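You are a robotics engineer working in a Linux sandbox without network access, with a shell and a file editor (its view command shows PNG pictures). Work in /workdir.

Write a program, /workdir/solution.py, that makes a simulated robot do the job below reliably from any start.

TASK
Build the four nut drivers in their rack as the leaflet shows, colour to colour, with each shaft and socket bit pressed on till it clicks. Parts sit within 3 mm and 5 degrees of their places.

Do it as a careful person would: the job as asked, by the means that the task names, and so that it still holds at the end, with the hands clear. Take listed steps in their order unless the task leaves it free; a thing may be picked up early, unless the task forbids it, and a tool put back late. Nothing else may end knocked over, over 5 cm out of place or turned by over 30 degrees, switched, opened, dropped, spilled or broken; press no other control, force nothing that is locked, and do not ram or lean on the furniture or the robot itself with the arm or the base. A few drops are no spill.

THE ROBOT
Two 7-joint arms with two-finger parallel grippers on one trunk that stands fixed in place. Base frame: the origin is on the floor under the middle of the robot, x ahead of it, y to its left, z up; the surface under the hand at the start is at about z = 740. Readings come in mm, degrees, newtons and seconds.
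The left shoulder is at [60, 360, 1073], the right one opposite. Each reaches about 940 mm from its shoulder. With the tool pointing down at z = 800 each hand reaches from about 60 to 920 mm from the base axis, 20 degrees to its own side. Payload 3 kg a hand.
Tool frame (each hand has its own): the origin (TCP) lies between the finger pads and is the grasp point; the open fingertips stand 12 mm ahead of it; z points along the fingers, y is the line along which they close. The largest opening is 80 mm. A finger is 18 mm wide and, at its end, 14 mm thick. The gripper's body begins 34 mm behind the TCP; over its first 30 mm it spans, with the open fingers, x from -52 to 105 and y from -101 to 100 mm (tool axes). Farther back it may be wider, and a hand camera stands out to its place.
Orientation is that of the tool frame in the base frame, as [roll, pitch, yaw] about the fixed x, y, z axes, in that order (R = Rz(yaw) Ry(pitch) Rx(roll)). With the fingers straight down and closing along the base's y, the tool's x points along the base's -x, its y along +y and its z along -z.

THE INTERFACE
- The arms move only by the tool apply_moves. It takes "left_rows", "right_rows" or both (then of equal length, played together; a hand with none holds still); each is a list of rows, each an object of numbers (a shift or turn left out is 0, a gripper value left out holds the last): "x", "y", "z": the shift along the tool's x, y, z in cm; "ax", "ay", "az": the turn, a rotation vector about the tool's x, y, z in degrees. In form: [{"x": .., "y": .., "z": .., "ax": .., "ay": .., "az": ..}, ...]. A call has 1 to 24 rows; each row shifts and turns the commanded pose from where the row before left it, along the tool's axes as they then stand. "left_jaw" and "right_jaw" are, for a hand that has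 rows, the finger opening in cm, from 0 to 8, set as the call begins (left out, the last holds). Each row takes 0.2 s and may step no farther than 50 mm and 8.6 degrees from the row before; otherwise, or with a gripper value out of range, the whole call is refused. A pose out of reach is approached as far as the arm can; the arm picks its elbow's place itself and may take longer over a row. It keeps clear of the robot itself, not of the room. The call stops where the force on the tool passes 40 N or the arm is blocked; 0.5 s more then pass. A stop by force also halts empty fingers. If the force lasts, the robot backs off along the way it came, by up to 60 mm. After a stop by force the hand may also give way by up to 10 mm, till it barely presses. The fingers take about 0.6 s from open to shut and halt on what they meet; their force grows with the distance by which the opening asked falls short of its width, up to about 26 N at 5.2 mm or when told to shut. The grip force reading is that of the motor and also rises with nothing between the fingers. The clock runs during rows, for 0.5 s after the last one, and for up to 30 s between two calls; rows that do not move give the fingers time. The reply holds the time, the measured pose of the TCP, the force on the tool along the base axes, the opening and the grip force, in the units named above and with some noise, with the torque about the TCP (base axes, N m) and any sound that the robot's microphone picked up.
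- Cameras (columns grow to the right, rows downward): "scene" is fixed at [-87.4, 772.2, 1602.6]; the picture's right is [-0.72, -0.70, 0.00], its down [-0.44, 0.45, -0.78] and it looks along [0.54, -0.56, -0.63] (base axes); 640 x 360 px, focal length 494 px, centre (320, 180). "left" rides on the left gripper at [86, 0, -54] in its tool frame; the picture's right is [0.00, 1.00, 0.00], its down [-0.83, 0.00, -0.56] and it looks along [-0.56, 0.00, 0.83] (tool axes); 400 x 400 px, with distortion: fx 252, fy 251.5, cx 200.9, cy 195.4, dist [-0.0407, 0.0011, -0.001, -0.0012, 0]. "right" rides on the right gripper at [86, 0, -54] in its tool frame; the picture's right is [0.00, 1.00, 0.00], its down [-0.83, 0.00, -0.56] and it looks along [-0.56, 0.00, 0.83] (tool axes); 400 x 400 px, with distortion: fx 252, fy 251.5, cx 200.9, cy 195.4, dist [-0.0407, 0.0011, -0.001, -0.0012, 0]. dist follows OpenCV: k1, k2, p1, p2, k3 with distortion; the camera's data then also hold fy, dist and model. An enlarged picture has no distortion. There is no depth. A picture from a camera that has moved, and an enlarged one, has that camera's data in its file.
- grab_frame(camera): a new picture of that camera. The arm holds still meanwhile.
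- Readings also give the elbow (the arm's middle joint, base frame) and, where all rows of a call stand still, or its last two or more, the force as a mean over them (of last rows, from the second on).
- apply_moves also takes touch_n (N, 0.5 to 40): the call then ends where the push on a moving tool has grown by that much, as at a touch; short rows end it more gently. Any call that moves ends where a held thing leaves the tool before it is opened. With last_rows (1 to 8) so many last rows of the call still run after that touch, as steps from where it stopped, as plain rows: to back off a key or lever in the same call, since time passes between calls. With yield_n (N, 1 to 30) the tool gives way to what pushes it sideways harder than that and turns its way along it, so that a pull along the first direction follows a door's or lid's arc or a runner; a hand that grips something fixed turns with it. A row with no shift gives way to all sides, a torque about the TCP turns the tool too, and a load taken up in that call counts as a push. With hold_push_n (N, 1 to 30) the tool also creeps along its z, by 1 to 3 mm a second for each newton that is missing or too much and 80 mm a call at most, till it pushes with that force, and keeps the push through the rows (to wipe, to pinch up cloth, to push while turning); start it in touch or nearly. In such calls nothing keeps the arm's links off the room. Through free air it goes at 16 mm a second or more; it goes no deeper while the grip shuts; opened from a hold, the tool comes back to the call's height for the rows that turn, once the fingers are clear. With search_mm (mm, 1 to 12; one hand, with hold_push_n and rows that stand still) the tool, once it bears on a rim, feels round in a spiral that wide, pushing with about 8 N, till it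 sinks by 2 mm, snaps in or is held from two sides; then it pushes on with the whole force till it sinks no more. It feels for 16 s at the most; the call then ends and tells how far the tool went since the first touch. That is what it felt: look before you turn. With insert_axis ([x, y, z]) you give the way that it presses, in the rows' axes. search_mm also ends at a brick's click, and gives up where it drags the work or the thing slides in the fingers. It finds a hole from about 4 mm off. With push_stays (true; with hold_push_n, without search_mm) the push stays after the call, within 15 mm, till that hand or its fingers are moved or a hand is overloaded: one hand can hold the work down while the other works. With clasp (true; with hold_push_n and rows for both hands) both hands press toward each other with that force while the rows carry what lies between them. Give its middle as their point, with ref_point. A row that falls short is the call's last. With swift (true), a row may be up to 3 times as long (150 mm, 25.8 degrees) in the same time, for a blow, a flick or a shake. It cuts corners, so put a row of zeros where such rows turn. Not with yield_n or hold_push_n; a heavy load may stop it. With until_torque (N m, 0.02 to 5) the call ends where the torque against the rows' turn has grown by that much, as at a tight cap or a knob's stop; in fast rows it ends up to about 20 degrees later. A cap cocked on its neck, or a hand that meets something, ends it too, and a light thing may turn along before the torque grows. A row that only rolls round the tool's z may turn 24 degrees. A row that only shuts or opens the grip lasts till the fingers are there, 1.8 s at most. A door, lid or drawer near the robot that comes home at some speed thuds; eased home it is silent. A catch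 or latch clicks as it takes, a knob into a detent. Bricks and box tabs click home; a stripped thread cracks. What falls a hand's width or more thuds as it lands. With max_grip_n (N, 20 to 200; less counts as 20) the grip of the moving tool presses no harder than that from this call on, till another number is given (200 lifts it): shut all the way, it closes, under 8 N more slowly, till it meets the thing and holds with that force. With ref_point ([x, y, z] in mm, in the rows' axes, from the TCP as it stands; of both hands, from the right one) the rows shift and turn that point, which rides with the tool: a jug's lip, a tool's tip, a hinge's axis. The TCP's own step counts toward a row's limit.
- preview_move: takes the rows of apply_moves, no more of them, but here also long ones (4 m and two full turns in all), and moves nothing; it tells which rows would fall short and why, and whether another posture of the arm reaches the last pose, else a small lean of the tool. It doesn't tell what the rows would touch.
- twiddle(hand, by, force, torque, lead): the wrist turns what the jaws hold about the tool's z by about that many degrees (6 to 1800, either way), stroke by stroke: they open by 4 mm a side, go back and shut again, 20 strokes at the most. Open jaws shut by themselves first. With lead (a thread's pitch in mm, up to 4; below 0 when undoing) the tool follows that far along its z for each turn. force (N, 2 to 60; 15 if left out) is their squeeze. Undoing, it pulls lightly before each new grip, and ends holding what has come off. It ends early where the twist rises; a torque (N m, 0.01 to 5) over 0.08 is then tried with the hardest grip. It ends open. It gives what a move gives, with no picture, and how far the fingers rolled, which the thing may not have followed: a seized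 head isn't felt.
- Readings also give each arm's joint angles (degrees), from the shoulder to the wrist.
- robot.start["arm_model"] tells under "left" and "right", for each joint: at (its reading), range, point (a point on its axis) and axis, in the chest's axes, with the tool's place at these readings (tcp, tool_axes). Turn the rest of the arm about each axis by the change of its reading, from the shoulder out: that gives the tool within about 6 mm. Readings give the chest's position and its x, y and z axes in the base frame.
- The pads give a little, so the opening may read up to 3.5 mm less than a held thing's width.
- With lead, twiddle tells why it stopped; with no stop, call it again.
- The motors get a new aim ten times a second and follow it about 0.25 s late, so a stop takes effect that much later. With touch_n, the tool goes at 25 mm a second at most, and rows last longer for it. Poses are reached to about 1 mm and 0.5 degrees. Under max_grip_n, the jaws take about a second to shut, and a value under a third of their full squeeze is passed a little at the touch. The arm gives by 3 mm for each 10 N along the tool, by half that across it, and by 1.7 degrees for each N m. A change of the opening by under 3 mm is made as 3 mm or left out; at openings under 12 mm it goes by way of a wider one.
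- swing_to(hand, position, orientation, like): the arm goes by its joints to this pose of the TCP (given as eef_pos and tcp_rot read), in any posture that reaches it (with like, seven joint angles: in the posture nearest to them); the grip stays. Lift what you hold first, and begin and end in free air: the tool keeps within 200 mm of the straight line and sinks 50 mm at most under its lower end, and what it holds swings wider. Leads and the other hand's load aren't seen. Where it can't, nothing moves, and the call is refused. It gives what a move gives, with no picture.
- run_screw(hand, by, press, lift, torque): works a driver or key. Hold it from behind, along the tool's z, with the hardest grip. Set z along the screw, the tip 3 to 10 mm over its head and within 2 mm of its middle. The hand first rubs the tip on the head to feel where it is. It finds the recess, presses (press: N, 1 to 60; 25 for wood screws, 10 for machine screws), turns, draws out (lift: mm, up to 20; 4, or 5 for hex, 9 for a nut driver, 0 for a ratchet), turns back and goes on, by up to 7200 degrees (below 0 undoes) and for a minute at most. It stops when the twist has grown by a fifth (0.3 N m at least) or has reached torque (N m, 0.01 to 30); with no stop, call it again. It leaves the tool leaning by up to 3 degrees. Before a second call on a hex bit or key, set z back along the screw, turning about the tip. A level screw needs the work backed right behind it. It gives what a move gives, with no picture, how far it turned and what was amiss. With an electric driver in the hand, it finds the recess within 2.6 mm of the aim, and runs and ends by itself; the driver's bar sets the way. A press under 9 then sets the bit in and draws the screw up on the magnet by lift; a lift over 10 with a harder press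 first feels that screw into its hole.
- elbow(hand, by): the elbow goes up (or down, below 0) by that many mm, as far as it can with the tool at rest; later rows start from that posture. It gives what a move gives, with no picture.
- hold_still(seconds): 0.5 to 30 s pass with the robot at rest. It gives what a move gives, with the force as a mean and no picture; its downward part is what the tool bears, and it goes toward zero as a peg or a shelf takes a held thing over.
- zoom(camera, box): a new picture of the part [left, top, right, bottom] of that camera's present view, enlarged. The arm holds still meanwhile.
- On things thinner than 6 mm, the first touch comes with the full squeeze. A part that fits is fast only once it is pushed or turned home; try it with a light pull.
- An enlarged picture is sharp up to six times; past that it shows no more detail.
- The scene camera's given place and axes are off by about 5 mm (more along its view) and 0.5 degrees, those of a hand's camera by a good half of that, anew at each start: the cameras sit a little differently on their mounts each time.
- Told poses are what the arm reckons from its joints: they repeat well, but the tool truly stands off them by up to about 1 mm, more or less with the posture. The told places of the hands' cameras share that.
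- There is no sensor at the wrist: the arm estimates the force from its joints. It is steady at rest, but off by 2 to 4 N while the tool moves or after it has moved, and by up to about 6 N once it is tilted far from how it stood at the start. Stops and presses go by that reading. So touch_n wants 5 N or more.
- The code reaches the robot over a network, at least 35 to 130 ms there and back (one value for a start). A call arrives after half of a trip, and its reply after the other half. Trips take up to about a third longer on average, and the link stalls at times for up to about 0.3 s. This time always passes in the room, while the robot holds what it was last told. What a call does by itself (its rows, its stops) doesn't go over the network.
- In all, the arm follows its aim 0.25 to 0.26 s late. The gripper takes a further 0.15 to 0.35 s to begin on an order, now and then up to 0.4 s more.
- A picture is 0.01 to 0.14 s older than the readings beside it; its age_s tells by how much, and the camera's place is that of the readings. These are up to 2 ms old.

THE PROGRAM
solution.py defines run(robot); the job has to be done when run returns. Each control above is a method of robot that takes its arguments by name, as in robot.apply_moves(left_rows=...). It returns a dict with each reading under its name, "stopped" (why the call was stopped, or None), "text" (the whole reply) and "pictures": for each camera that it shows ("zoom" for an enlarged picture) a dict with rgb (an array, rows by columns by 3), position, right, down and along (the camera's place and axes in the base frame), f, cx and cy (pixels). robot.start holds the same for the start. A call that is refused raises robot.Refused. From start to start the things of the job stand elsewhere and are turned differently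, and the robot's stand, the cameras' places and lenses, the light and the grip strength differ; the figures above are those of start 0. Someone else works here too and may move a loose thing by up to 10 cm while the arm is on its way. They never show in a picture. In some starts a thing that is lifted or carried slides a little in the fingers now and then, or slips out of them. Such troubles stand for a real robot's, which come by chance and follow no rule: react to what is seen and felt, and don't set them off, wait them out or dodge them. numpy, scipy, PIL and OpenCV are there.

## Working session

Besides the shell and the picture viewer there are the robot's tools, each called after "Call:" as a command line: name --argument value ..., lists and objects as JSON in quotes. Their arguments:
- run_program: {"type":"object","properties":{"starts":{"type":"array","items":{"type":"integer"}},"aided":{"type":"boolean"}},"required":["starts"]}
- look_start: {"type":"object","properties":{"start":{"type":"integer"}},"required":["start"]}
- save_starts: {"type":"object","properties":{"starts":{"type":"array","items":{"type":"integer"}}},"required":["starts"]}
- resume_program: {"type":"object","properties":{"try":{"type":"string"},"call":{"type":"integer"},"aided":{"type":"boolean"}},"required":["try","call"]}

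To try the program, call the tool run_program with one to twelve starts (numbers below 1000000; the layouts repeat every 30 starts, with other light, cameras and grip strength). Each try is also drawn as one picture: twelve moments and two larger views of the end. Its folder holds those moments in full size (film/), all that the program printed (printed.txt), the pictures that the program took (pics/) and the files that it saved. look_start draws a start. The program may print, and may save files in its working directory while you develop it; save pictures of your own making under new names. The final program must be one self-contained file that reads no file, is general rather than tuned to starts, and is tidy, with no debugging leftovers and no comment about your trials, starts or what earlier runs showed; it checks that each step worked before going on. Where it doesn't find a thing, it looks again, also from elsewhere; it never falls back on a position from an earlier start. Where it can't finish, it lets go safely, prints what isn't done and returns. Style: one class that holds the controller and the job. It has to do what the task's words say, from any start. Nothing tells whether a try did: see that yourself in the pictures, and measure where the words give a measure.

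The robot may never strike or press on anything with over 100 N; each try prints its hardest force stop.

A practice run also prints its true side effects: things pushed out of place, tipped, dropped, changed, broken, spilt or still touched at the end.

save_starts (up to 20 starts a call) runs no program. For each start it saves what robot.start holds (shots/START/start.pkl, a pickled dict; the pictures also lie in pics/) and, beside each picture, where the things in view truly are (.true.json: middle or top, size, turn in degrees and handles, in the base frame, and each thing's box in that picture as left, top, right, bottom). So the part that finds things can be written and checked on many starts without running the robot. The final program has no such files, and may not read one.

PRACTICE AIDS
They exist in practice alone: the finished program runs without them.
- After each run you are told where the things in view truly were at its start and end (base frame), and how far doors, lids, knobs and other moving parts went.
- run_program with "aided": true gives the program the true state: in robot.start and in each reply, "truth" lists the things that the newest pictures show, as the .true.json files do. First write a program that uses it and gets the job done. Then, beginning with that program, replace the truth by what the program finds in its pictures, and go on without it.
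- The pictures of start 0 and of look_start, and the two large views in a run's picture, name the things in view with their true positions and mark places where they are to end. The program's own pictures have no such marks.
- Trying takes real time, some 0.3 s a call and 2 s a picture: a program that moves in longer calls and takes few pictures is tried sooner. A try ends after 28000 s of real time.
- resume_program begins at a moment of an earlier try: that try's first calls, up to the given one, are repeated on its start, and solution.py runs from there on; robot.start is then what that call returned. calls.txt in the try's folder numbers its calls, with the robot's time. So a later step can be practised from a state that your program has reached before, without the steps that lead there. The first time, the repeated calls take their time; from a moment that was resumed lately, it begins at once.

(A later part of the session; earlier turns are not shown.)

Call:
run_program --starts '[52,53,55,56,57,59,61,62,64,65,68,69]' --aided true

```text
start 52: the program ran to its end; ended at 909 s after 623 calls; force stops 0; side effects: none; picture: runs/031_start52/film.png
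truly, at the start (base frame, mm): red driver handle middle [580.0, -395.0, 762.0], turned -90.0 degrees; yellow driver handle middle [580.0, 90.0, 762.0], turned -90.0 degrees; green driver handle middle [580.0, -330.0, 762.0], turned -90.0 degrees; blue driver handle middle [580.0, 155.0, 762.0], turned -90.0 degrees; red driver shaft middle [470.0, 40.0, 800.0], turned -90.0 degrees; red socket bit middle [503.0, -410.0, 755.0], turned -70.0 degrees; yellow driver shaft middle [470.0, -60.0, 800.0], turned -90.0 degrees; yellow socket bit middle [398.0, -123.0, 747.0], turned 65.0 degrees; green driver shaft middle [470.0, 90.0, 800.0], turned -90.0 degrees; green socket bit middle [447.0, -361.0, 757.0], turned -113.0 degrees; blue driver shaft middle [470.0, -10.0, 800.0], turned -90.0 degrees; blue socket bit middle [419.0, -206.0, 754.0], turned 180.0 degrees; driver board middle [550.0, -120.0, 762.0], turned -90.0 degrees; driver rack middle [595.0, -120.0, 772.0], turned -90.0 degrees; nut driver leaflet middle [855.0, -10.0, 873.0], turned -88.0 degrees
truly, at the end (base frame, mm): yellow driver handle middle [595.0, -88.0, 808.0], turned -116.0 degrees; blue driver handle middle [596.0, -216.0, 808.0], turned -82.0 degrees; red driver shaft middle [596.0, -24.0, 870.0], turned -27.0 degrees; yellow driver shaft middle [595.0, -88.0, 870.0], turned -152.0 degrees; yellow socket bit middle [595.0, -88.0, 923.0], turned 127.0 degrees; green driver shaft middle [596.0, -152.0, 870.0], turned -59.0 degrees; blue driver shaft middle [596.0, -216.0, 870.0], turned 19.0 degrees; blue socket bit middle [596.0, -216.0, 923.0], turned -153.0 degrees
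All four nut drivers are built in their rack.
 t 909.1 cpu 55.028784148

start 53: the program ran to its end; ended at 1025 s after 668 calls; force stops 0; side effects: none; picture: runs/031_start53/film.png
truly, at the start (base frame, mm): red driver handle middle [480.0, -345.0, 762.0], turned -90.0 degrees; yellow driver handle middle [480.0, 140.0, 762.0], turned -90.0 degrees; green driver handle middle [480.0, -280.0, 762.0], turned -90.0 degrees; blue driver handle middle [480.0, 205.0, 762.0], turned -90.0 degrees; red driver shaft middle [370.0, 90.0, 800.0], turned -90.0 degrees; red socket bit middle [347.0, -375.0, 755.0], turned -23.0 degrees; yellow driver shaft middle [370.0, -10.0, 800.0], turned -90.0 degrees; yellow socket bit middle [504.0, -394.0, 752.0], turned -78.0 degrees; green driver shaft middle [370.0, 140.0, 800.0], turned -90.0 degrees; green socket bit middle [445.0, -406.0, 748.0], turned -62.0 degrees; blue driver shaft middle [370.0, 40.0, 800.0], turned -90.0 degrees; blue socket bit middle [290.0, -70.0, 749.0], turned -136.0 degrees; nut driver leaflet middle [765.0, -80.0, 873.0], turned -99.0 degrees; driver rack middle [495.0, -70.0, 772.0], turned -90.0 degrees; driver board middle [450.0, -70.0, 762.0], turned -90.0 degrees; yellow t-shirt middle [723.0, -520.0, 772.0], its own corners (two of the hem, then the upper outer ends) [[644.0, -525.0, 741.0], [716.0, -516.0, 741.0], [772.0, -619.0, 741.0], [669.0, -444.0, 741.0]], the middle of its top edge [807.0, -543.0, 745.0], 20% lying open
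truly, at the end (base frame, mm): red driver handle middle [495.0, 26.0, 808.0], turned 150.0 degrees; yellow driver handle middle [496.0, -37.0, 808.0], turned 111.0 degrees; green driver handle middle [494.0, -102.0, 808.0], turned 164.0 degrees; blue driver handle middle [496.0, -166.0, 808.0], turned 69.0 degrees; red driver shaft middle [495.0, 26.0, 870.0], turned 74.0 degrees; red socket bit middle [495.0, 26.0, 923.0], turned -10.0 degrees; yellow driver shaft middle [496.0, -37.0, 870.0], turned -43.0 degrees; yellow socket bit middle [496.0, -37.0, 923.0], turned 55.0 degrees; green driver shaft middle [494.0, -102.0, 870.0], turned 102.0 degrees; green socket bit middle [494.0, -102.0, 923.0], turned 109.0 degrees; blue driver shaft middle [496.0, -166.0, 870.0], turned -117.0 degrees; blue socket bit middle [496.0, -166.0, 923.0], turned 161.0 degrees; new gear middle [590.0, -800.0, 767.0], turned -90.0 degrees; yellow t-shirt middle [723.0, -520.0, 772.0], its own corners (two of the hem, then the upper outer ends) [[644.0, -525.0, 741.0], [716.0, -516.0, 741.0], [772.0, -619.0, 741.0], [669.0, -444.0, 741.0]], the middle of its top edge [807.0, -543.0, 745.0], 20% lying open
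All four nut drivers are built in their rack.
 t 1025.0 cpu 107.802350576

start 55: the program ran to its end; ended at 987 s after 661 calls; force stops 0; side effects: none; picture: runs/031_start55/film.png
truly, at the start (base frame, mm): red driver handle middle [530.0, -295.0, 762.0], turned -90.0 degrees; yellow driver handle middle [530.0, 190.0, 762.0], turned -90.0 degrees; green driver handle middle [530.0, -230.0, 762.0], turned -90.0 degrees; blue driver handle middle [530.0, 255.0, 762.0], turned -90.0 degrees; red driver shaft middle [420.0, 140.0, 800.0], turned -90.0 degrees; red socket bit middle [514.0, 141.0, 755.0], turned -164.0 degrees; yellow driver shaft middle [420.0, 40.0, 800.0], turned -90.0 degrees; yellow socket bit middle [327.0, -232.0, 747.0], turned -145.0 degrees; green driver shaft middle [420.0, 190.0, 800.0], turned -90.0 degrees; green socket bit middle [437.0, -185.0, 757.0], turned -47.0 degrees; blue driver shaft middle [420.0, 90.0, 800.0], turned -90.0 degrees; blue socket bit middle [367.0, 107.0, 749.0], turned 165.0 degrees; nut driver leaflet middle [820.0, 8.0, 873.0], turned -87.0 degrees; driver rack middle [545.0, -20.0, 772.0], turned -90.0 degrees; driver board middle [500.0, -20.0, 762.0], turned -90.0 degrees
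truly, at the end (base frame, mm): red driver handle middle [545.0, 75.0, 808.0], turned -30.0 degrees; yellow driver handle middle [545.0, 12.0, 808.0], turned 60.0 degrees; green driver handle middle [545.0, -53.0, 808.0], turned -29.0 degrees; blue driver handle middle [546.0, -117.0, 808.0], turned 65.0 degrees; red driver shaft middle [545.0, 75.0, 870.0], turned 77.0 degrees; red socket bit middle [545.0, 75.0, 923.0], turned -99.0 degrees; yellow driver shaft middle [545.0, 12.0, 870.0], turned -75.0 degrees; yellow socket bit middle [545.0, 12.0, 923.0], turned 100.0 degrees; green driver shaft middle [545.0, -53.0, 870.0], turned 93.0 degrees; green socket bit middle [545.0, -53.0, 923.0], turned -79.0 degrees; blue driver shaft middle [546.0, -117.0, 870.0], turned -126.0 degrees; blue socket bit middle [546.0, -117.0, 923.0], turned -28.0 degrees; new gear middle [640.0, -750.0, 767.0], turned -90.0 degrees
All four nut drivers are built in their rack.
 t 986.8 cpu 104.673846777

start 56: the program ran to its end; ended at 1143 s after 746 calls; force stops 0; side effects: none; picture: runs/031_start56/film.png
truly, at the start (base frame, mm): red driver handle middle [580.0, -245.0, 762.0], turned -90.0 degrees; yellow driver handle middle [580.0, 240.0, 762.0], turned -90.0 degrees; green driver handle middle [580.0, -180.0, 762.0], turned -90.0 degrees; blue driver handle middle [580.0, 305.0, 762.0], turned -90.0 degrees; red driver shaft middle [470.0, 190.0, 800.0], turned -90.0 degrees; red socket bit middle [395.0, -77.0, 746.0], turned -19.0 degrees; yellow driver shaft middle [470.0, 90.0, 800.0], turned -90.0 degrees; yellow socket bit middle [412.0, 84.0, 747.0], turned -68.0 degrees; green driver shaft middle [470.0, 240.0, 800.0], turned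 -90.0 degrees; green socket bit middle [411.0, 157.0, 752.0], turned -179.0 degrees; blue driver shaft middle [470.0, 140.0, 800.0], turned -90.0 degrees; blue socket bit middle [498.0, -295.0, 749.0], turned 2.0 degrees; driver rack middle [595.0, 30.0, 772.0], turned -90.0 degrees; nut driver leaflet middle [801.0, 65.0, 873.0], turned -89.0 degrees; driver board middle [550.0, 30.0, 762.0], turned -90.0 degrees; yellow t-shirt middle [823.0, -421.0, 772.0], its own corners (two of the hem, then the upper outer ends) [[744.0, -425.0, 741.0], [816.0, -417.0, 741.0], [872.0, -519.0, 741.0], [768.0, -344.0, 741.0]], the middle of its top edge [907.0, -443.0, 745.0], 20% lying open
truly, at the end (base frame, mm): red driver handle middle [595.0, 126.0, 808.0], turned 165.0 degrees; yellow driver handle middle [595.0, 61.0, 808.0], turned -91.0 degrees; green driver handle middle [596.0, -2.0, 808.0], turned -40.0 degrees; blue driver handle middle [596.0, -67.0, 808.0], turned -110.0 degrees; red driver shaft middle [595.0, 126.0, 870.0], turned -41.0 degrees; red socket bit middle [595.0, 126.0, 923.0], turned 147.0 degrees; yellow driver shaft middle [595.0, 61.0, 870.0], turned -3.0 degrees; yellow socket bit middle [595.0, 61.0, 923.0], turned -176.0 degrees; green driver shaft middle [596.0, -2.0, 870.0], turned -36.0 degrees; green socket bit middle [596.0, -2.0, 923.0], turned 151.0 degrees; blue driver shaft middle [596.0, -67.0, 870.0], turned -109.0 degrees; blue socket bit middle [596.0, -67.0, 923.0], turned -9.0 degrees; new gear middle [690.0, -700.0, 767.0], turned -90.0 degrees
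All four nut drivers are built in their rack.
 t 1142.8 cpu 101.295719814

start 57: the program ran to its end; ended at 940 s after 657 calls; force stops 0; side effects: none; picture: runs/031_start57/film.png
truly, at the start (base frame, mm): red driver handle middle [580.0, -295.0, 762.0], turned -90.0 degrees; yellow driver handle middle [580.0, 190.0, 762.0], turned -90.0 degrees; green driver handle middle [580.0, -230.0, 762.0], turned -90.0 degrees; blue driver handle middle [580.0, 255.0, 762.0], turned -90.0 degrees; red driver shaft middle [470.0, 140.0, 800.0], turned -90.0 degrees; red socket bit middle [455.0, -379.0, 746.0], turned -121.0 degrees; yellow driver shaft middle [470.0, 40.0, 800.0], turned -90.0 degrees; yellow socket bit middle [604.0, -379.0, 747.0], turned 106.0 degrees; green driver shaft middle [470.0, 190.0, 800.0], turned -90.0 degrees; green socket bit middle [683.0, -56.0, 748.0], turned 5.0 degrees; blue driver shaft middle [470.0, 90.0, 800.0], turned -90.0 degrees; blue socket bit middle [519.0, 59.0, 758.0], turned 101.0 degrees; driver rack middle [595.0, -20.0, 772.0], turned -90.0 degrees; driver board middle [550.0, -20.0, 762.0], turned -90.0 degrees
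truly, at the end (base frame, mm): red driver handle middle [595.0, 76.0, 808.0], turned 154.0 degrees; yellow driver handle middle [596.0, 12.0, 808.0], turned -94.0 degrees; green driver handle middle [595.0, -52.0, 808.0], turned 155.0 degrees; blue driver handle middle [595.0, -116.0, 808.0], turned -121.0 degrees; red driver shaft middle [595.0, 76.0, 870.0], turned -62.0 degrees; red socket bit middle [595.0, 76.0, 923.0], turned 128.0 degrees; yellow driver shaft middle [596.0, 12.0, 870.0], turned -23.0 degrees; yellow socket bit middle [596.0, 12.0, 923.0], turned 165.0 degrees; green driver shaft middle [595.0, -52.0, 870.0], turned -62.0 degrees; green socket bit middle [595.0, -52.0, 923.0], turned 127.0 degrees; blue driver shaft middle [595.0, -116.0, 870.0], turned -135.0 degrees; blue socket bit middle [595.0, -116.0, 923.0], turned 39.0 degrees
All four nut drivers are built in their rack.
 t 940.3 cpu 82.48903041

start 59: the program ran to its end; ended at 946 s after 636 calls; force stops 0; side effects: none; picture: runs/031_start59/film.png
truly, at the start (base frame, mm): red driver handle middle [530.0, -295.0, 762.0], turned -90.0 degrees; yellow driver handle middle [530.0, 190.0, 762.0], turned -90.0 degrees; green driver handle middle [530.0, -230.0, 762.0], turned -90.0 degrees; blue driver handle middle [530.0, 255.0, 762.0], turned -90.0 degrees; red driver shaft middle [420.0, 140.0, 800.0], turned -90.0 degrees; red socket bit middle [330.0, -113.0, 746.0], turned 179.0 degrees; yellow driver shaft middle [420.0, 40.0, 800.0], turned -90.0 degrees; yellow socket bit middle [369.0, 42.0, 747.0], turned 178.0 degrees; green driver shaft middle [420.0, 190.0, 800.0], turned -90.0 degrees; green socket bit middle [393.0, 151.0, 757.0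], turned 2.0 degrees; blue driver shaft middle [420.0, 90.0, 800.0], turned -90.0 degrees; blue socket bit middle [673.0, -227.0, 749.0], turned 160.0 degrees; driver rack middle [545.0, -20.0, 772.0], turned -90.0 degrees; driver board middle [500.0, -20.0, 762.0], turned -90.0 degrees
truly, at the end (base frame, mm): red driver handle middle [545.0, 76.0, 808.0], turned 151.0 degrees; yellow driver handle middle [546.0, 12.0, 808.0], turned -100.0 degrees; green driver handle middle [546.0, -52.0, 808.0], turned 142.0 degrees; blue driver handle middle [546.0, -116.0, 808.0], turned -114.0 degrees; red driver shaft middle [545.0, 76.0, 870.0], turned 76.0 degrees; red socket bit middle [545.0, 76.0, 923.0], turned -5.0 degrees; yellow driver shaft middle [546.0, 12.0, 870.0], turned -23.0 degrees; yellow socket bit middle [546.0, 12.0, 923.0], turned 153.0 degrees; green driver shaft middle [546.0, -52.0, 870.0], turned 81.0 degrees; green socket bit middle [546.0, -52.0, 923.0], turned 79.0 degrees; blue driver shaft middle [546.0, -116.0, 870.0], turned -120.0 degrees; blue socket bit middle [546.0, -116.0, 923.0], turned -114.0 degrees; new gear middle [640.0, -750.0, 767.0], turned -90.0 degrees
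All four nut drivers are built in their rack.
 t 946.3 cpu 72.57450514

start 61: the program ran to its end; ended at 1175 s after 744 calls; force stops 0; side effects: none; picture: runs/031_start61/film.png
truly, at the start (base frame, mm): red driver handle middle [630.0, -245.0, 762.0], turned -90.0 degrees; yellow driver handle middle [630.0, 240.0, 762.0], turned -90.0 degrees; green driver handle middle [630.0, -180.0, 762.0], turned -90.0 degrees; blue driver handle middle [630.0, 305.0, 762.0], turned -90.0 degrees; red driver shaft middle [520.0, 190.0, 800.0], turned -90.0 degrees; red socket bit middle [556.0, 118.0, 755.0], turned -76.0 degrees; yellow driver shaft middle [520.0, 90.0, 800.0], turned -90.0 degrees; yellow socket bit middle [567.0, -50.0, 756.0], turned 138.0 degrees; green driver shaft middle [520.0, 240.0, 800.0], turned -90.0 degrees; green socket bit middle [466.0, 243.0, 748.0], turned 105.0 degrees; blue driver shaft middle [520.0, 140.0, 800.0], turned -90.0 degrees; blue socket bit middle [705.0, -175.0, 758.0], turned -51.0 degrees; driver rack middle [645.0, 30.0, 772.0], turned -90.0 degrees; driver board middle [600.0, 30.0, 762.0], turned -90.0 degrees; yellow t-shirt middle [873.0, -420.0, 772.0], its own corners (two of the hem, then the upper outer ends) [[794.0, -425.0, 741.0], [866.0, -416.0, 741.0], [922.0, -519.0, 741.0], [818.0, -343.0, 741.0]], the middle of its top edge [957.0, -443.0, 745.0], 20% lying open; nut driver leaflet middle [884.0, 83.0, 873.0], turned -95.0 degrees
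truly, at the end (base frame, mm): red driver handle middle [647.0, 126.0, 808.0], turned -175.0 degrees; yellow driver handle middle [647.0, 62.0, 808.0], turned -103.0 degrees; green driver handle middle [647.0, -2.0, 808.0], turned -25.0 degrees; blue driver handle middle [646.0, -65.0, 808.0], turned -117.0 degrees; red driver shaft middle [647.0, 126.0, 870.0], turned 8.0 degrees; red socket bit middle [647.0, 126.0, 923.0], turned -77.0 degrees; yellow driver shaft middle [647.0, 62.0, 870.0], turned -34.0 degrees; yellow socket bit middle [647.0, 62.0, 923.0], turned -27.0 degrees; green driver shaft middle [647.0, -2.0, 870.0], turned -35.0 degrees; green socket bit middle [647.0, -2.0, 923.0], turned -28.0 degrees; blue driver shaft middle [646.0, -65.0, 870.0], turned -130.0 degrees; blue socket bit middle [646.0, -65.0, 923.0], turned -122.0 degrees
All four nut drivers are built in their rack.
 t 1174.9 cpu 124.780065311

start 62: the program ran to its end; ended at 1064 s after 683 calls; force stops 0; side effects: none; picture: runs/031_start62/film.png
truly, at the start (base frame, mm): red driver handle middle [480.0, -245.0, 762.0], turned -90.0 degrees; yellow driver handle middle [480.0, 240.0, 762.0], turned -90.0 degrees; green driver handle middle [480.0, -180.0, 762.0], turned -90.0 degrees; blue driver handle middle [480.0, 305.0, 762.0], turned -90.0 degrees; red driver shaft middle [370.0, 190.0, 800.0], turned -90.0 degrees; red socket bit middle [445.0, 201.0, 755.0], turned -30.0 degrees; yellow driver shaft middle [370.0, 90.0, 800.0], turned -90.0 degrees; yellow socket bit middle [560.0, 32.0, 756.0], turned 116.0 degrees; green driver shaft middle [370.0, 240.0, 800.0], turned -90.0 degrees; green socket bit middle [300.0, 163.0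, 748.0], turned -59.0 degrees; blue driver shaft middle [370.0, 140.0, 800.0], turned -90.0 degrees; blue socket bit middle [411.0, 189.0, 758.0], turned 30.0 degrees; driver rack middle [495.0, 30.0, 772.0], turned -90.0 degrees; driver board middle [450.0, 30.0, 762.0], turned -90.0 degrees; nut driver leaflet middle [753.0, 94.0, 873.0], turned -77.0 degrees
truly, at the end (base frame, mm): red driver handle middle [496.0, 127.0, 808.0], turned -15.0 degrees; yellow driver handle middle [496.0, 62.0, 808.0], turned 61.0 degrees; green driver handle middle [496.0, -3.0, 808.0], turned -42.0 degrees; blue driver handle middle [496.0, -66.0, 808.0], turned 65.0 degrees; red driver shaft middle [496.0, 127.0, 870.0], turned -124.0 degrees; red socket bit middle [496.0, 127.0, 923.0], turned 63.0 degrees; yellow driver shaft middle [496.0, 62.0, 870.0], turned 76.0 degrees; yellow socket bit middle [496.0, 62.0, 923.0], turned 171.0 degrees; green driver shaft middle [496.0, -3.0, 870.0], turned 57.0 degrees; green socket bit middle [496.0, -3.0, 923.0], turned -27.0 degrees; blue driver shaft middle [496.0, -66.0, 870.0], turned -34.0 degrees; blue socket bit middle [496.0, -66.0, 923.0], turned -121.0 degrees; new gear middle [590.0, -700.0, 767.0], turned -90.0 degrees
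All four nut drivers are built in their rack.
 t 1064.4 cpu 126.266551273

start 64: the program ran to its end; ended at 960 s after 658 calls; force stops 0; side effects: none; picture: runs/031_start64/film.png
truly, at the start (base frame, mm): red driver handle middle [480.0, -245.0, 762.0], turned -90.0 degrees; yellow driver handle middle [480.0, 240.0, 762.0], turned -90.0 degrees; green driver handle middle [480.0, -180.0, 762.0], turned -90.0 degrees; blue driver handle middle [480.0, 305.0, 762.0], turned -90.0 degrees; red driver shaft middle [370.0, 190.0, 800.0], turned -90.0 degrees; red socket bit middle [540.0, 198.0, 755.0], turned 5.0 degrees; yellow driver shaft middle [370.0, 90.0, 800.0], turned -90.0 degrees; yellow socket bit middle [347.0, -249.0, 756.0], turned 13.0 degrees; green driver shaft middle [370.0, 240.0, 800.0], turned -90.0 degrees; green socket bit middle [373.0, -212.0, 757.0], turned 68.0 degrees; blue driver shaft middle [370.0, 140.0, 800.0], turned -90.0 degrees; blue socket bit middle [373.0, 54.0, 758.0], turned 168.0 degrees; driver rack middle [495.0, 30.0, 772.0], turned -90.0 degrees; nut driver leaflet middle [758.0, 90.0, 873.0], turned -75.0 degrees; driver board middle [450.0, 30.0, 762.0], turned -90.0 degrees; yellow t-shirt middle [723.0, -420.0, 772.0], its own corners (two of the hem, then the upper outer ends) [[644.0, -425.0, 741.0], [716.0, -416.0, 741.0], [772.0, -519.0, 741.0], [668.0, -344.0, 741.0]], the middle of its top edge [807.0, -443.0, 745.0], 20% lying open
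truly, at the end (base frame, mm): red driver handle middle [494.0, 126.0, 808.0], turned 150.0 degrees; yellow driver handle middle [496.0, 62.0, 808.0], turned 59.0 degrees; green driver handle middle [495.0, -3.0, 808.0], turned 138.0 degrees; blue driver handle middle [495.0, -66.0, 808.0], turned 63.0 degrees; red driver shaft middle [494.0, 126.0, 870.0], turned 75.0 degrees; red socket bit middle [494.0, 126.0, 923.0], turned 76.0 degrees; yellow driver shaft middle [496.0, 62.0, 870.0], turned 75.0 degrees; yellow socket bit middle [496.0, 62.0, 923.0], turned 166.0 degrees; green driver shaft middle [495.0, -3.0, 870.0], turned 75.0 degrees; green socket bit middle [495.0, -3.0, 923.0], turned 164.0 degrees; blue driver shaft middle [495.0, -66.0, 870.0], turned -40.0 degrees; blue socket bit middle [495.0, -66.0, 923.0], turned 147.0 degrees; new gear middle [590.0, -700.0, 767.0], turned -90.0 degrees
All four nut drivers are built in their rack.
 t 959.8 cpu 90.629450511

start 65: the program ran to its end; ended at 880 s after 600 calls; force stops 0; side effects: none; picture: runs/031_start65/film.png
truly, at the start (base frame, mm): red driver handle middle [580.0, -395.0, 762.0], turned -90.0 degrees; yellow driver handle middle [580.0, 90.0, 762.0], turned -90.0 degrees; green driver handle middle [580.0, -330.0, 762.0], turned -90.0 degrees; blue driver handle middle [580.0, 155.0, 762.0], turned -90.0 degrees; red driver shaft middle [470.0, 40.0, 800.0], turned -90.0 degrees; red socket bit middle [394.0, -172.0, 746.0], turned -147.0 degrees; yellow driver shaft middle [470.0, -60.0, 800.0], turned -90.0 degrees; yellow socket bit middle [495.0, -447.0, 751.0], turned -90.0 degrees; green driver shaft middle [470.0, 90.0, 800.0], turned -90.0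 degrees; green socket bit middle [436.0, -194.0, 757.0], turned 92.0 degrees; blue driver shaft middle [470.0, -10.0, 800.0], turned -90.0 degrees; blue socket bit middle [447.0, -350.0, 758.0], turned 23.0 degrees; driver rack middle [595.0, -120.0, 772.0], turned -90.0 degrees; nut driver leaflet middle [850.0, -6.0, 873.0], turned -71.0 degrees; driver board middle [550.0, -120.0, 762.0], turned -90.0 degrees; yellow t-shirt middle [823.0, -570.0, 772.0], its own corners (two of the hem, then the upper outer ends) [[744.0, -575.0, 741.0], [816.0, -566.0, 741.0], [872.0, -669.0, 741.0], [769.0, -493.0, 741.0]], the middle of its top edge [907.0, -593.0, 745.0], 20% lying open
truly, at the end (base frame, mm): red driver handle middle [596.0, -24.0, 808.0], turned -16.0 degrees; yellow driver handle middle [595.0, -88.0, 808.0], turned -118.0 degrees; green driver handle middle [596.0, -152.0, 808.0], turned -39.0 degrees; blue driver handle middle [595.0, -216.0, 808.0], turned -120.0 degrees; red driver shaft middle [596.0, -24.0, 870.0], turned -37.0 degrees; red socket bit middle [596.0, -24.0, 923.0], turned -121.0 degrees; yellow driver shaft middle [595.0, -88.0, 870.0], turned -153.0 degrees; yellow socket bit middle [595.0, -88.0, 923.0], turned 34.0 degrees; green driver shaft middle [596.0, -152.0, 870.0], turned -63.0 degrees; green socket bit middle [596.0, -152.0, 923.0], turned 33.0 degrees; blue driver shaft middle [595.0, -216.0, 870.0], turned -44.0 degrees; blue socket bit middle [595.0, -216.0, 923.0], turned -139.0 degrees
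All four nut drivers are built in their rack.
 t 880.1 cpu 70.377028715

start 68: the program ran to its end; ended at 1010 s after 676 calls; force stops 1, the hardest at 40 N; side effects: none; picture: runs/031_start68/film.png
truly, at the start (base frame, mm): red driver handle middle [480.0, -345.0, 762.0], turned -90.0 degrees; yellow driver handle middle [480.0, 140.0, 762.0], turned -90.0 degrees; green driver handle middle [480.0, -280.0, 762.0], turned -90.0 degrees; blue driver handle middle [480.0, 205.0, 762.0], turned -90.0 degrees; red driver shaft middle [370.0, 90.0, 800.0], turned -90.0 degrees; red socket bit middle [417.0, -96.0, 755.0], turned -71.0 degrees; yellow driver shaft middle [370.0, -10.0, 800.0], turned -90.0 degrees; yellow socket bit middle [557.0, -297.0, 756.0], turned -155.0 degrees; green driver shaft middle [370.0, 140.0, 800.0], turned -90.0 degrees; green socket bit middle [376.0, -201.0, 757.0], turned -24.0 degrees; blue driver shaft middle [370.0, 40.0, 800.0], turned -90.0 degrees; blue socket bit middle [275.0, -202.0, 749.0], turned -30.0 degrees; driver rack middle [495.0, -70.0, 772.0], turned -90.0 degrees; driver board middle [450.0, -70.0, 762.0], turned -90.0 degrees; nut driver leaflet middle [696.0, 26.0, 873.0], turned -91.0 degrees; yellow t-shirt middle [723.0, -520.0, 772.0], its own corners (two of the hem, then the upper outer ends) [[644.0, -525.0, 741.0], [716.0, -516.0, 741.0], [772.0, -619.0, 741.0], [669.0, -444.0, 741.0]], the middle of its top edge [807.0, -543.0, 745.0], 20% lying open
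truly, at the end (base frame, mm): red driver handle middle [495.0, 26.0, 808.0], turned 151.0 degrees; yellow driver handle middle [494.0, -38.0, 808.0], turned 63.0 degrees; green driver handle middle [495.0, -102.0, 808.0], turned 143.0 degrees; blue driver handle middle [495.0, -167.0, 808.0], turned -103.0 degrees; red driver shaft middle [495.0, 26.0, 870.0], turned 76.0 degrees; red socket bit middle [495.0, 26.0, 923.0], turned -9.0 degrees; yellow driver shaft middle [494.0, -38.0, 870.0], turned -100.0 degrees; yellow socket bit middle [495.0, -38.0, 923.0], turned 86.0 degrees; green driver shaft middle [495.0, -102.0, 870.0], turned 76.0 degrees; green socket bit middle [495.0, -102.0, 923.0], turned -96.0 degrees; blue driver shaft middle [495.0, -167.0, 870.0], turned -88.0 degrees; blue socket bit middle [495.0, -167.0, 923.0], turned 93.0 degrees; new gear middle [590.0, -800.0, 767.0], turned -90.0 degrees; yellow t-shirt middle [723.0, -520.0, 772.0], its own corners (two of the hem, then the upper outer ends) [[644.0, -525.0, 741.0], [716.0, -516.0, 741.0], [772.0, -619.0, 741.0], [669.0, -444.0, 741.0]], the middle of its top edge [807.0, -543.0, 745.0], 20% lying open
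All four nut drivers are built in their rack.
 t 1010.0 cpu 94.484945924

start 69: the program ran to its end; ended at 962 s after 640 calls; force stops 0; side effects: none; picture: runs/031_start69/film.png
truly, at the start (base frame, mm): red driver handle middle [630.0, -395.0, 762.0], turned -90.0 degrees; yellow driver handle middle [630.0, 90.0, 762.0], turned -90.0 degrees; green driver handle middle [630.0, -330.0, 762.0], turned -90.0 degrees; blue driver handle middle [630.0, 155.0, 762.0], turned -90.0 degrees; red driver shaft middle [520.0, 40.0, 800.0], turned -90.0 degrees; red socket bit middle [581.0, -232.0, 755.0], turned -136.0 degrees; yellow driver shaft middle [520.0, -60.0, 800.0], turned -90.0 degrees; yellow socket bit middle [711.0, -386.0, 756.0], turned 127.0 degrees; green driver shaft middle [520.0, 90.0, 800.0], turned -90.0 degrees; green socket bit middle [452.0, -3.0, 748.0], turned 137.0 degrees; blue driver shaft middle [520.0, -10.0, 800.0], turned -90.0 degrees; blue socket bit middle [775.0, -408.0, 749.0], turned -163.0 degrees; driver rack middle [645.0, -120.0, 772.0], turned -90.0 degrees; driver board middle [600.0, -120.0, 762.0], turned -90.0 degrees; nut driver leaflet middle [904.0, -108.0, 873.0], turned -100.0 degrees
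truly, at the end (base frame, mm): red driver handle middle [645.0, -24.0, 808.0], turned -13.0 degrees; yellow driver handle middle [645.0, -89.0, 808.0], turned -115.0 degrees; green driver handle middle [645.0, -153.0, 808.0], turned -33.0 degrees; blue driver handle middle [645.0, -216.0, 808.0], turned -118.0 degrees; red driver shaft middle [645.0, -24.0, 870.0], turned -23.0 degrees; red socket bit middle [645.0, -24.0, 923.0], turned -28.0 degrees; yellow driver shaft middle [645.0, -89.0, 870.0], turned -150.0 degrees; yellow socket bit middle [645.0, -89.0, 923.0], turned -52.0 degrees; green driver shaft middle [645.0, -153.0, 870.0], turned -66.0 degrees; green socket bit middle [645.0, -153.0, 923.0], turned 121.0 degrees; blue driver shaft middle [645.0, -216.0, 870.0], turned -41.0 degrees; blue socket bit middle [645.0, -215.0, 923.0], turned 149.0 degrees
All four nut drivers are built in their rack.
 t 962.0 cpu 93.989930719
```

```bash
cd /workdir && export OMP_NUM_THREADS=1 && python sm.py 31 2>&1 | head -120; wc -l src/*.py; cat mk.sh
```

```text
== 031_start52 All four nut drivers are built in their rack.
 t 909.1 cpu 55.028784148
#489 rb build it slipped out of the fingers
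== 031_start53 All four nut drivers are built in their rack.
 t 1025.0 cpu 107.802350576
#369 yb put down; #467 gb put down; #540 rb put down
== 031_start55 All four nut drivers are built in their rack.
 t 986.8 cpu 104.673846777
#369 yb build it is not where it was; #444 gb put down; #510 rb put down; #590 bb put down
== 031_start56 All four nut drivers are built in their rack.
 t 1142.8 cpu 101.295719814
#224 rh swing refused: [48.5 61.2 4.9 34.3 -2.8 82.8 -128.9]+++++; #311 gs build it slipped out of the fingers; #318 gs build no hand gets at it+; #401 gs put down; #464 yb put down; #653 bb put down; #690 bb build it slipped out of the fingers
== 031_start57 All four nut drivers are built in their rack.
 t 940.3 cpu 82.48903041
#69 gb put down; #512 rb put down; #582 bb put down
== 031_start59 All four nut drivers are built in their rack.
 t 946.3 cpu 72.57450514
#386 yb put down; #467 gb put down
== 031_start61 All four nut drivers are built in their rack.
 t 1174.9 cpu 124.780065311
#51  move_aside no hand gets at it+; #263 rh move_aside no hand gets at it+; #414 yb put down; #490 gb put down; #569 rb put down; #662 bb put down
== 031_start62 All four nut drivers are built in their rack.
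 t 1064.4 cpu 126.266551273
#65 yb put down; #462 gb put down; #535 rb put down; #609 bb put down
== 031_start64 All four nut drivers are built in their rack.
 t 959.8 cpu 90.629450511
#503 rb put down; #579 bb put down
== 031_start65 All four nut drivers are built in their rack.
 t 880.1 cpu 70.377028715
#371 yb build it is not where it was
== 031_start68 All four nut drivers are built in their rack.
 t 1010.0 cpu 94.484945924
#429 gb put down; #445 gb build it slipped out of the fingers; #523 rb put down; #595 bb build it slipped out of the fingers
== 031_start69 All four nut drivers are built in their rack.
 t 962.0 cpu 93.989930719
#490 rb put down; #563 bb put down
   208 src/a_geom.py
   377 src/b_vision.py
    58 src/c_arm.py
   212 src/d_base.py
   138 src/e_room.py
   289 src/f_find.py
   599 src/g_job.py
  1881 total
#!/bin/bash
# dev build: setbacks go to log.txt only
cat src/*.py dev.py $1 | grep -v "print(f'Setback" > solution.py
python -c "import ast;ast.parse(open('solution.py').read())"
```

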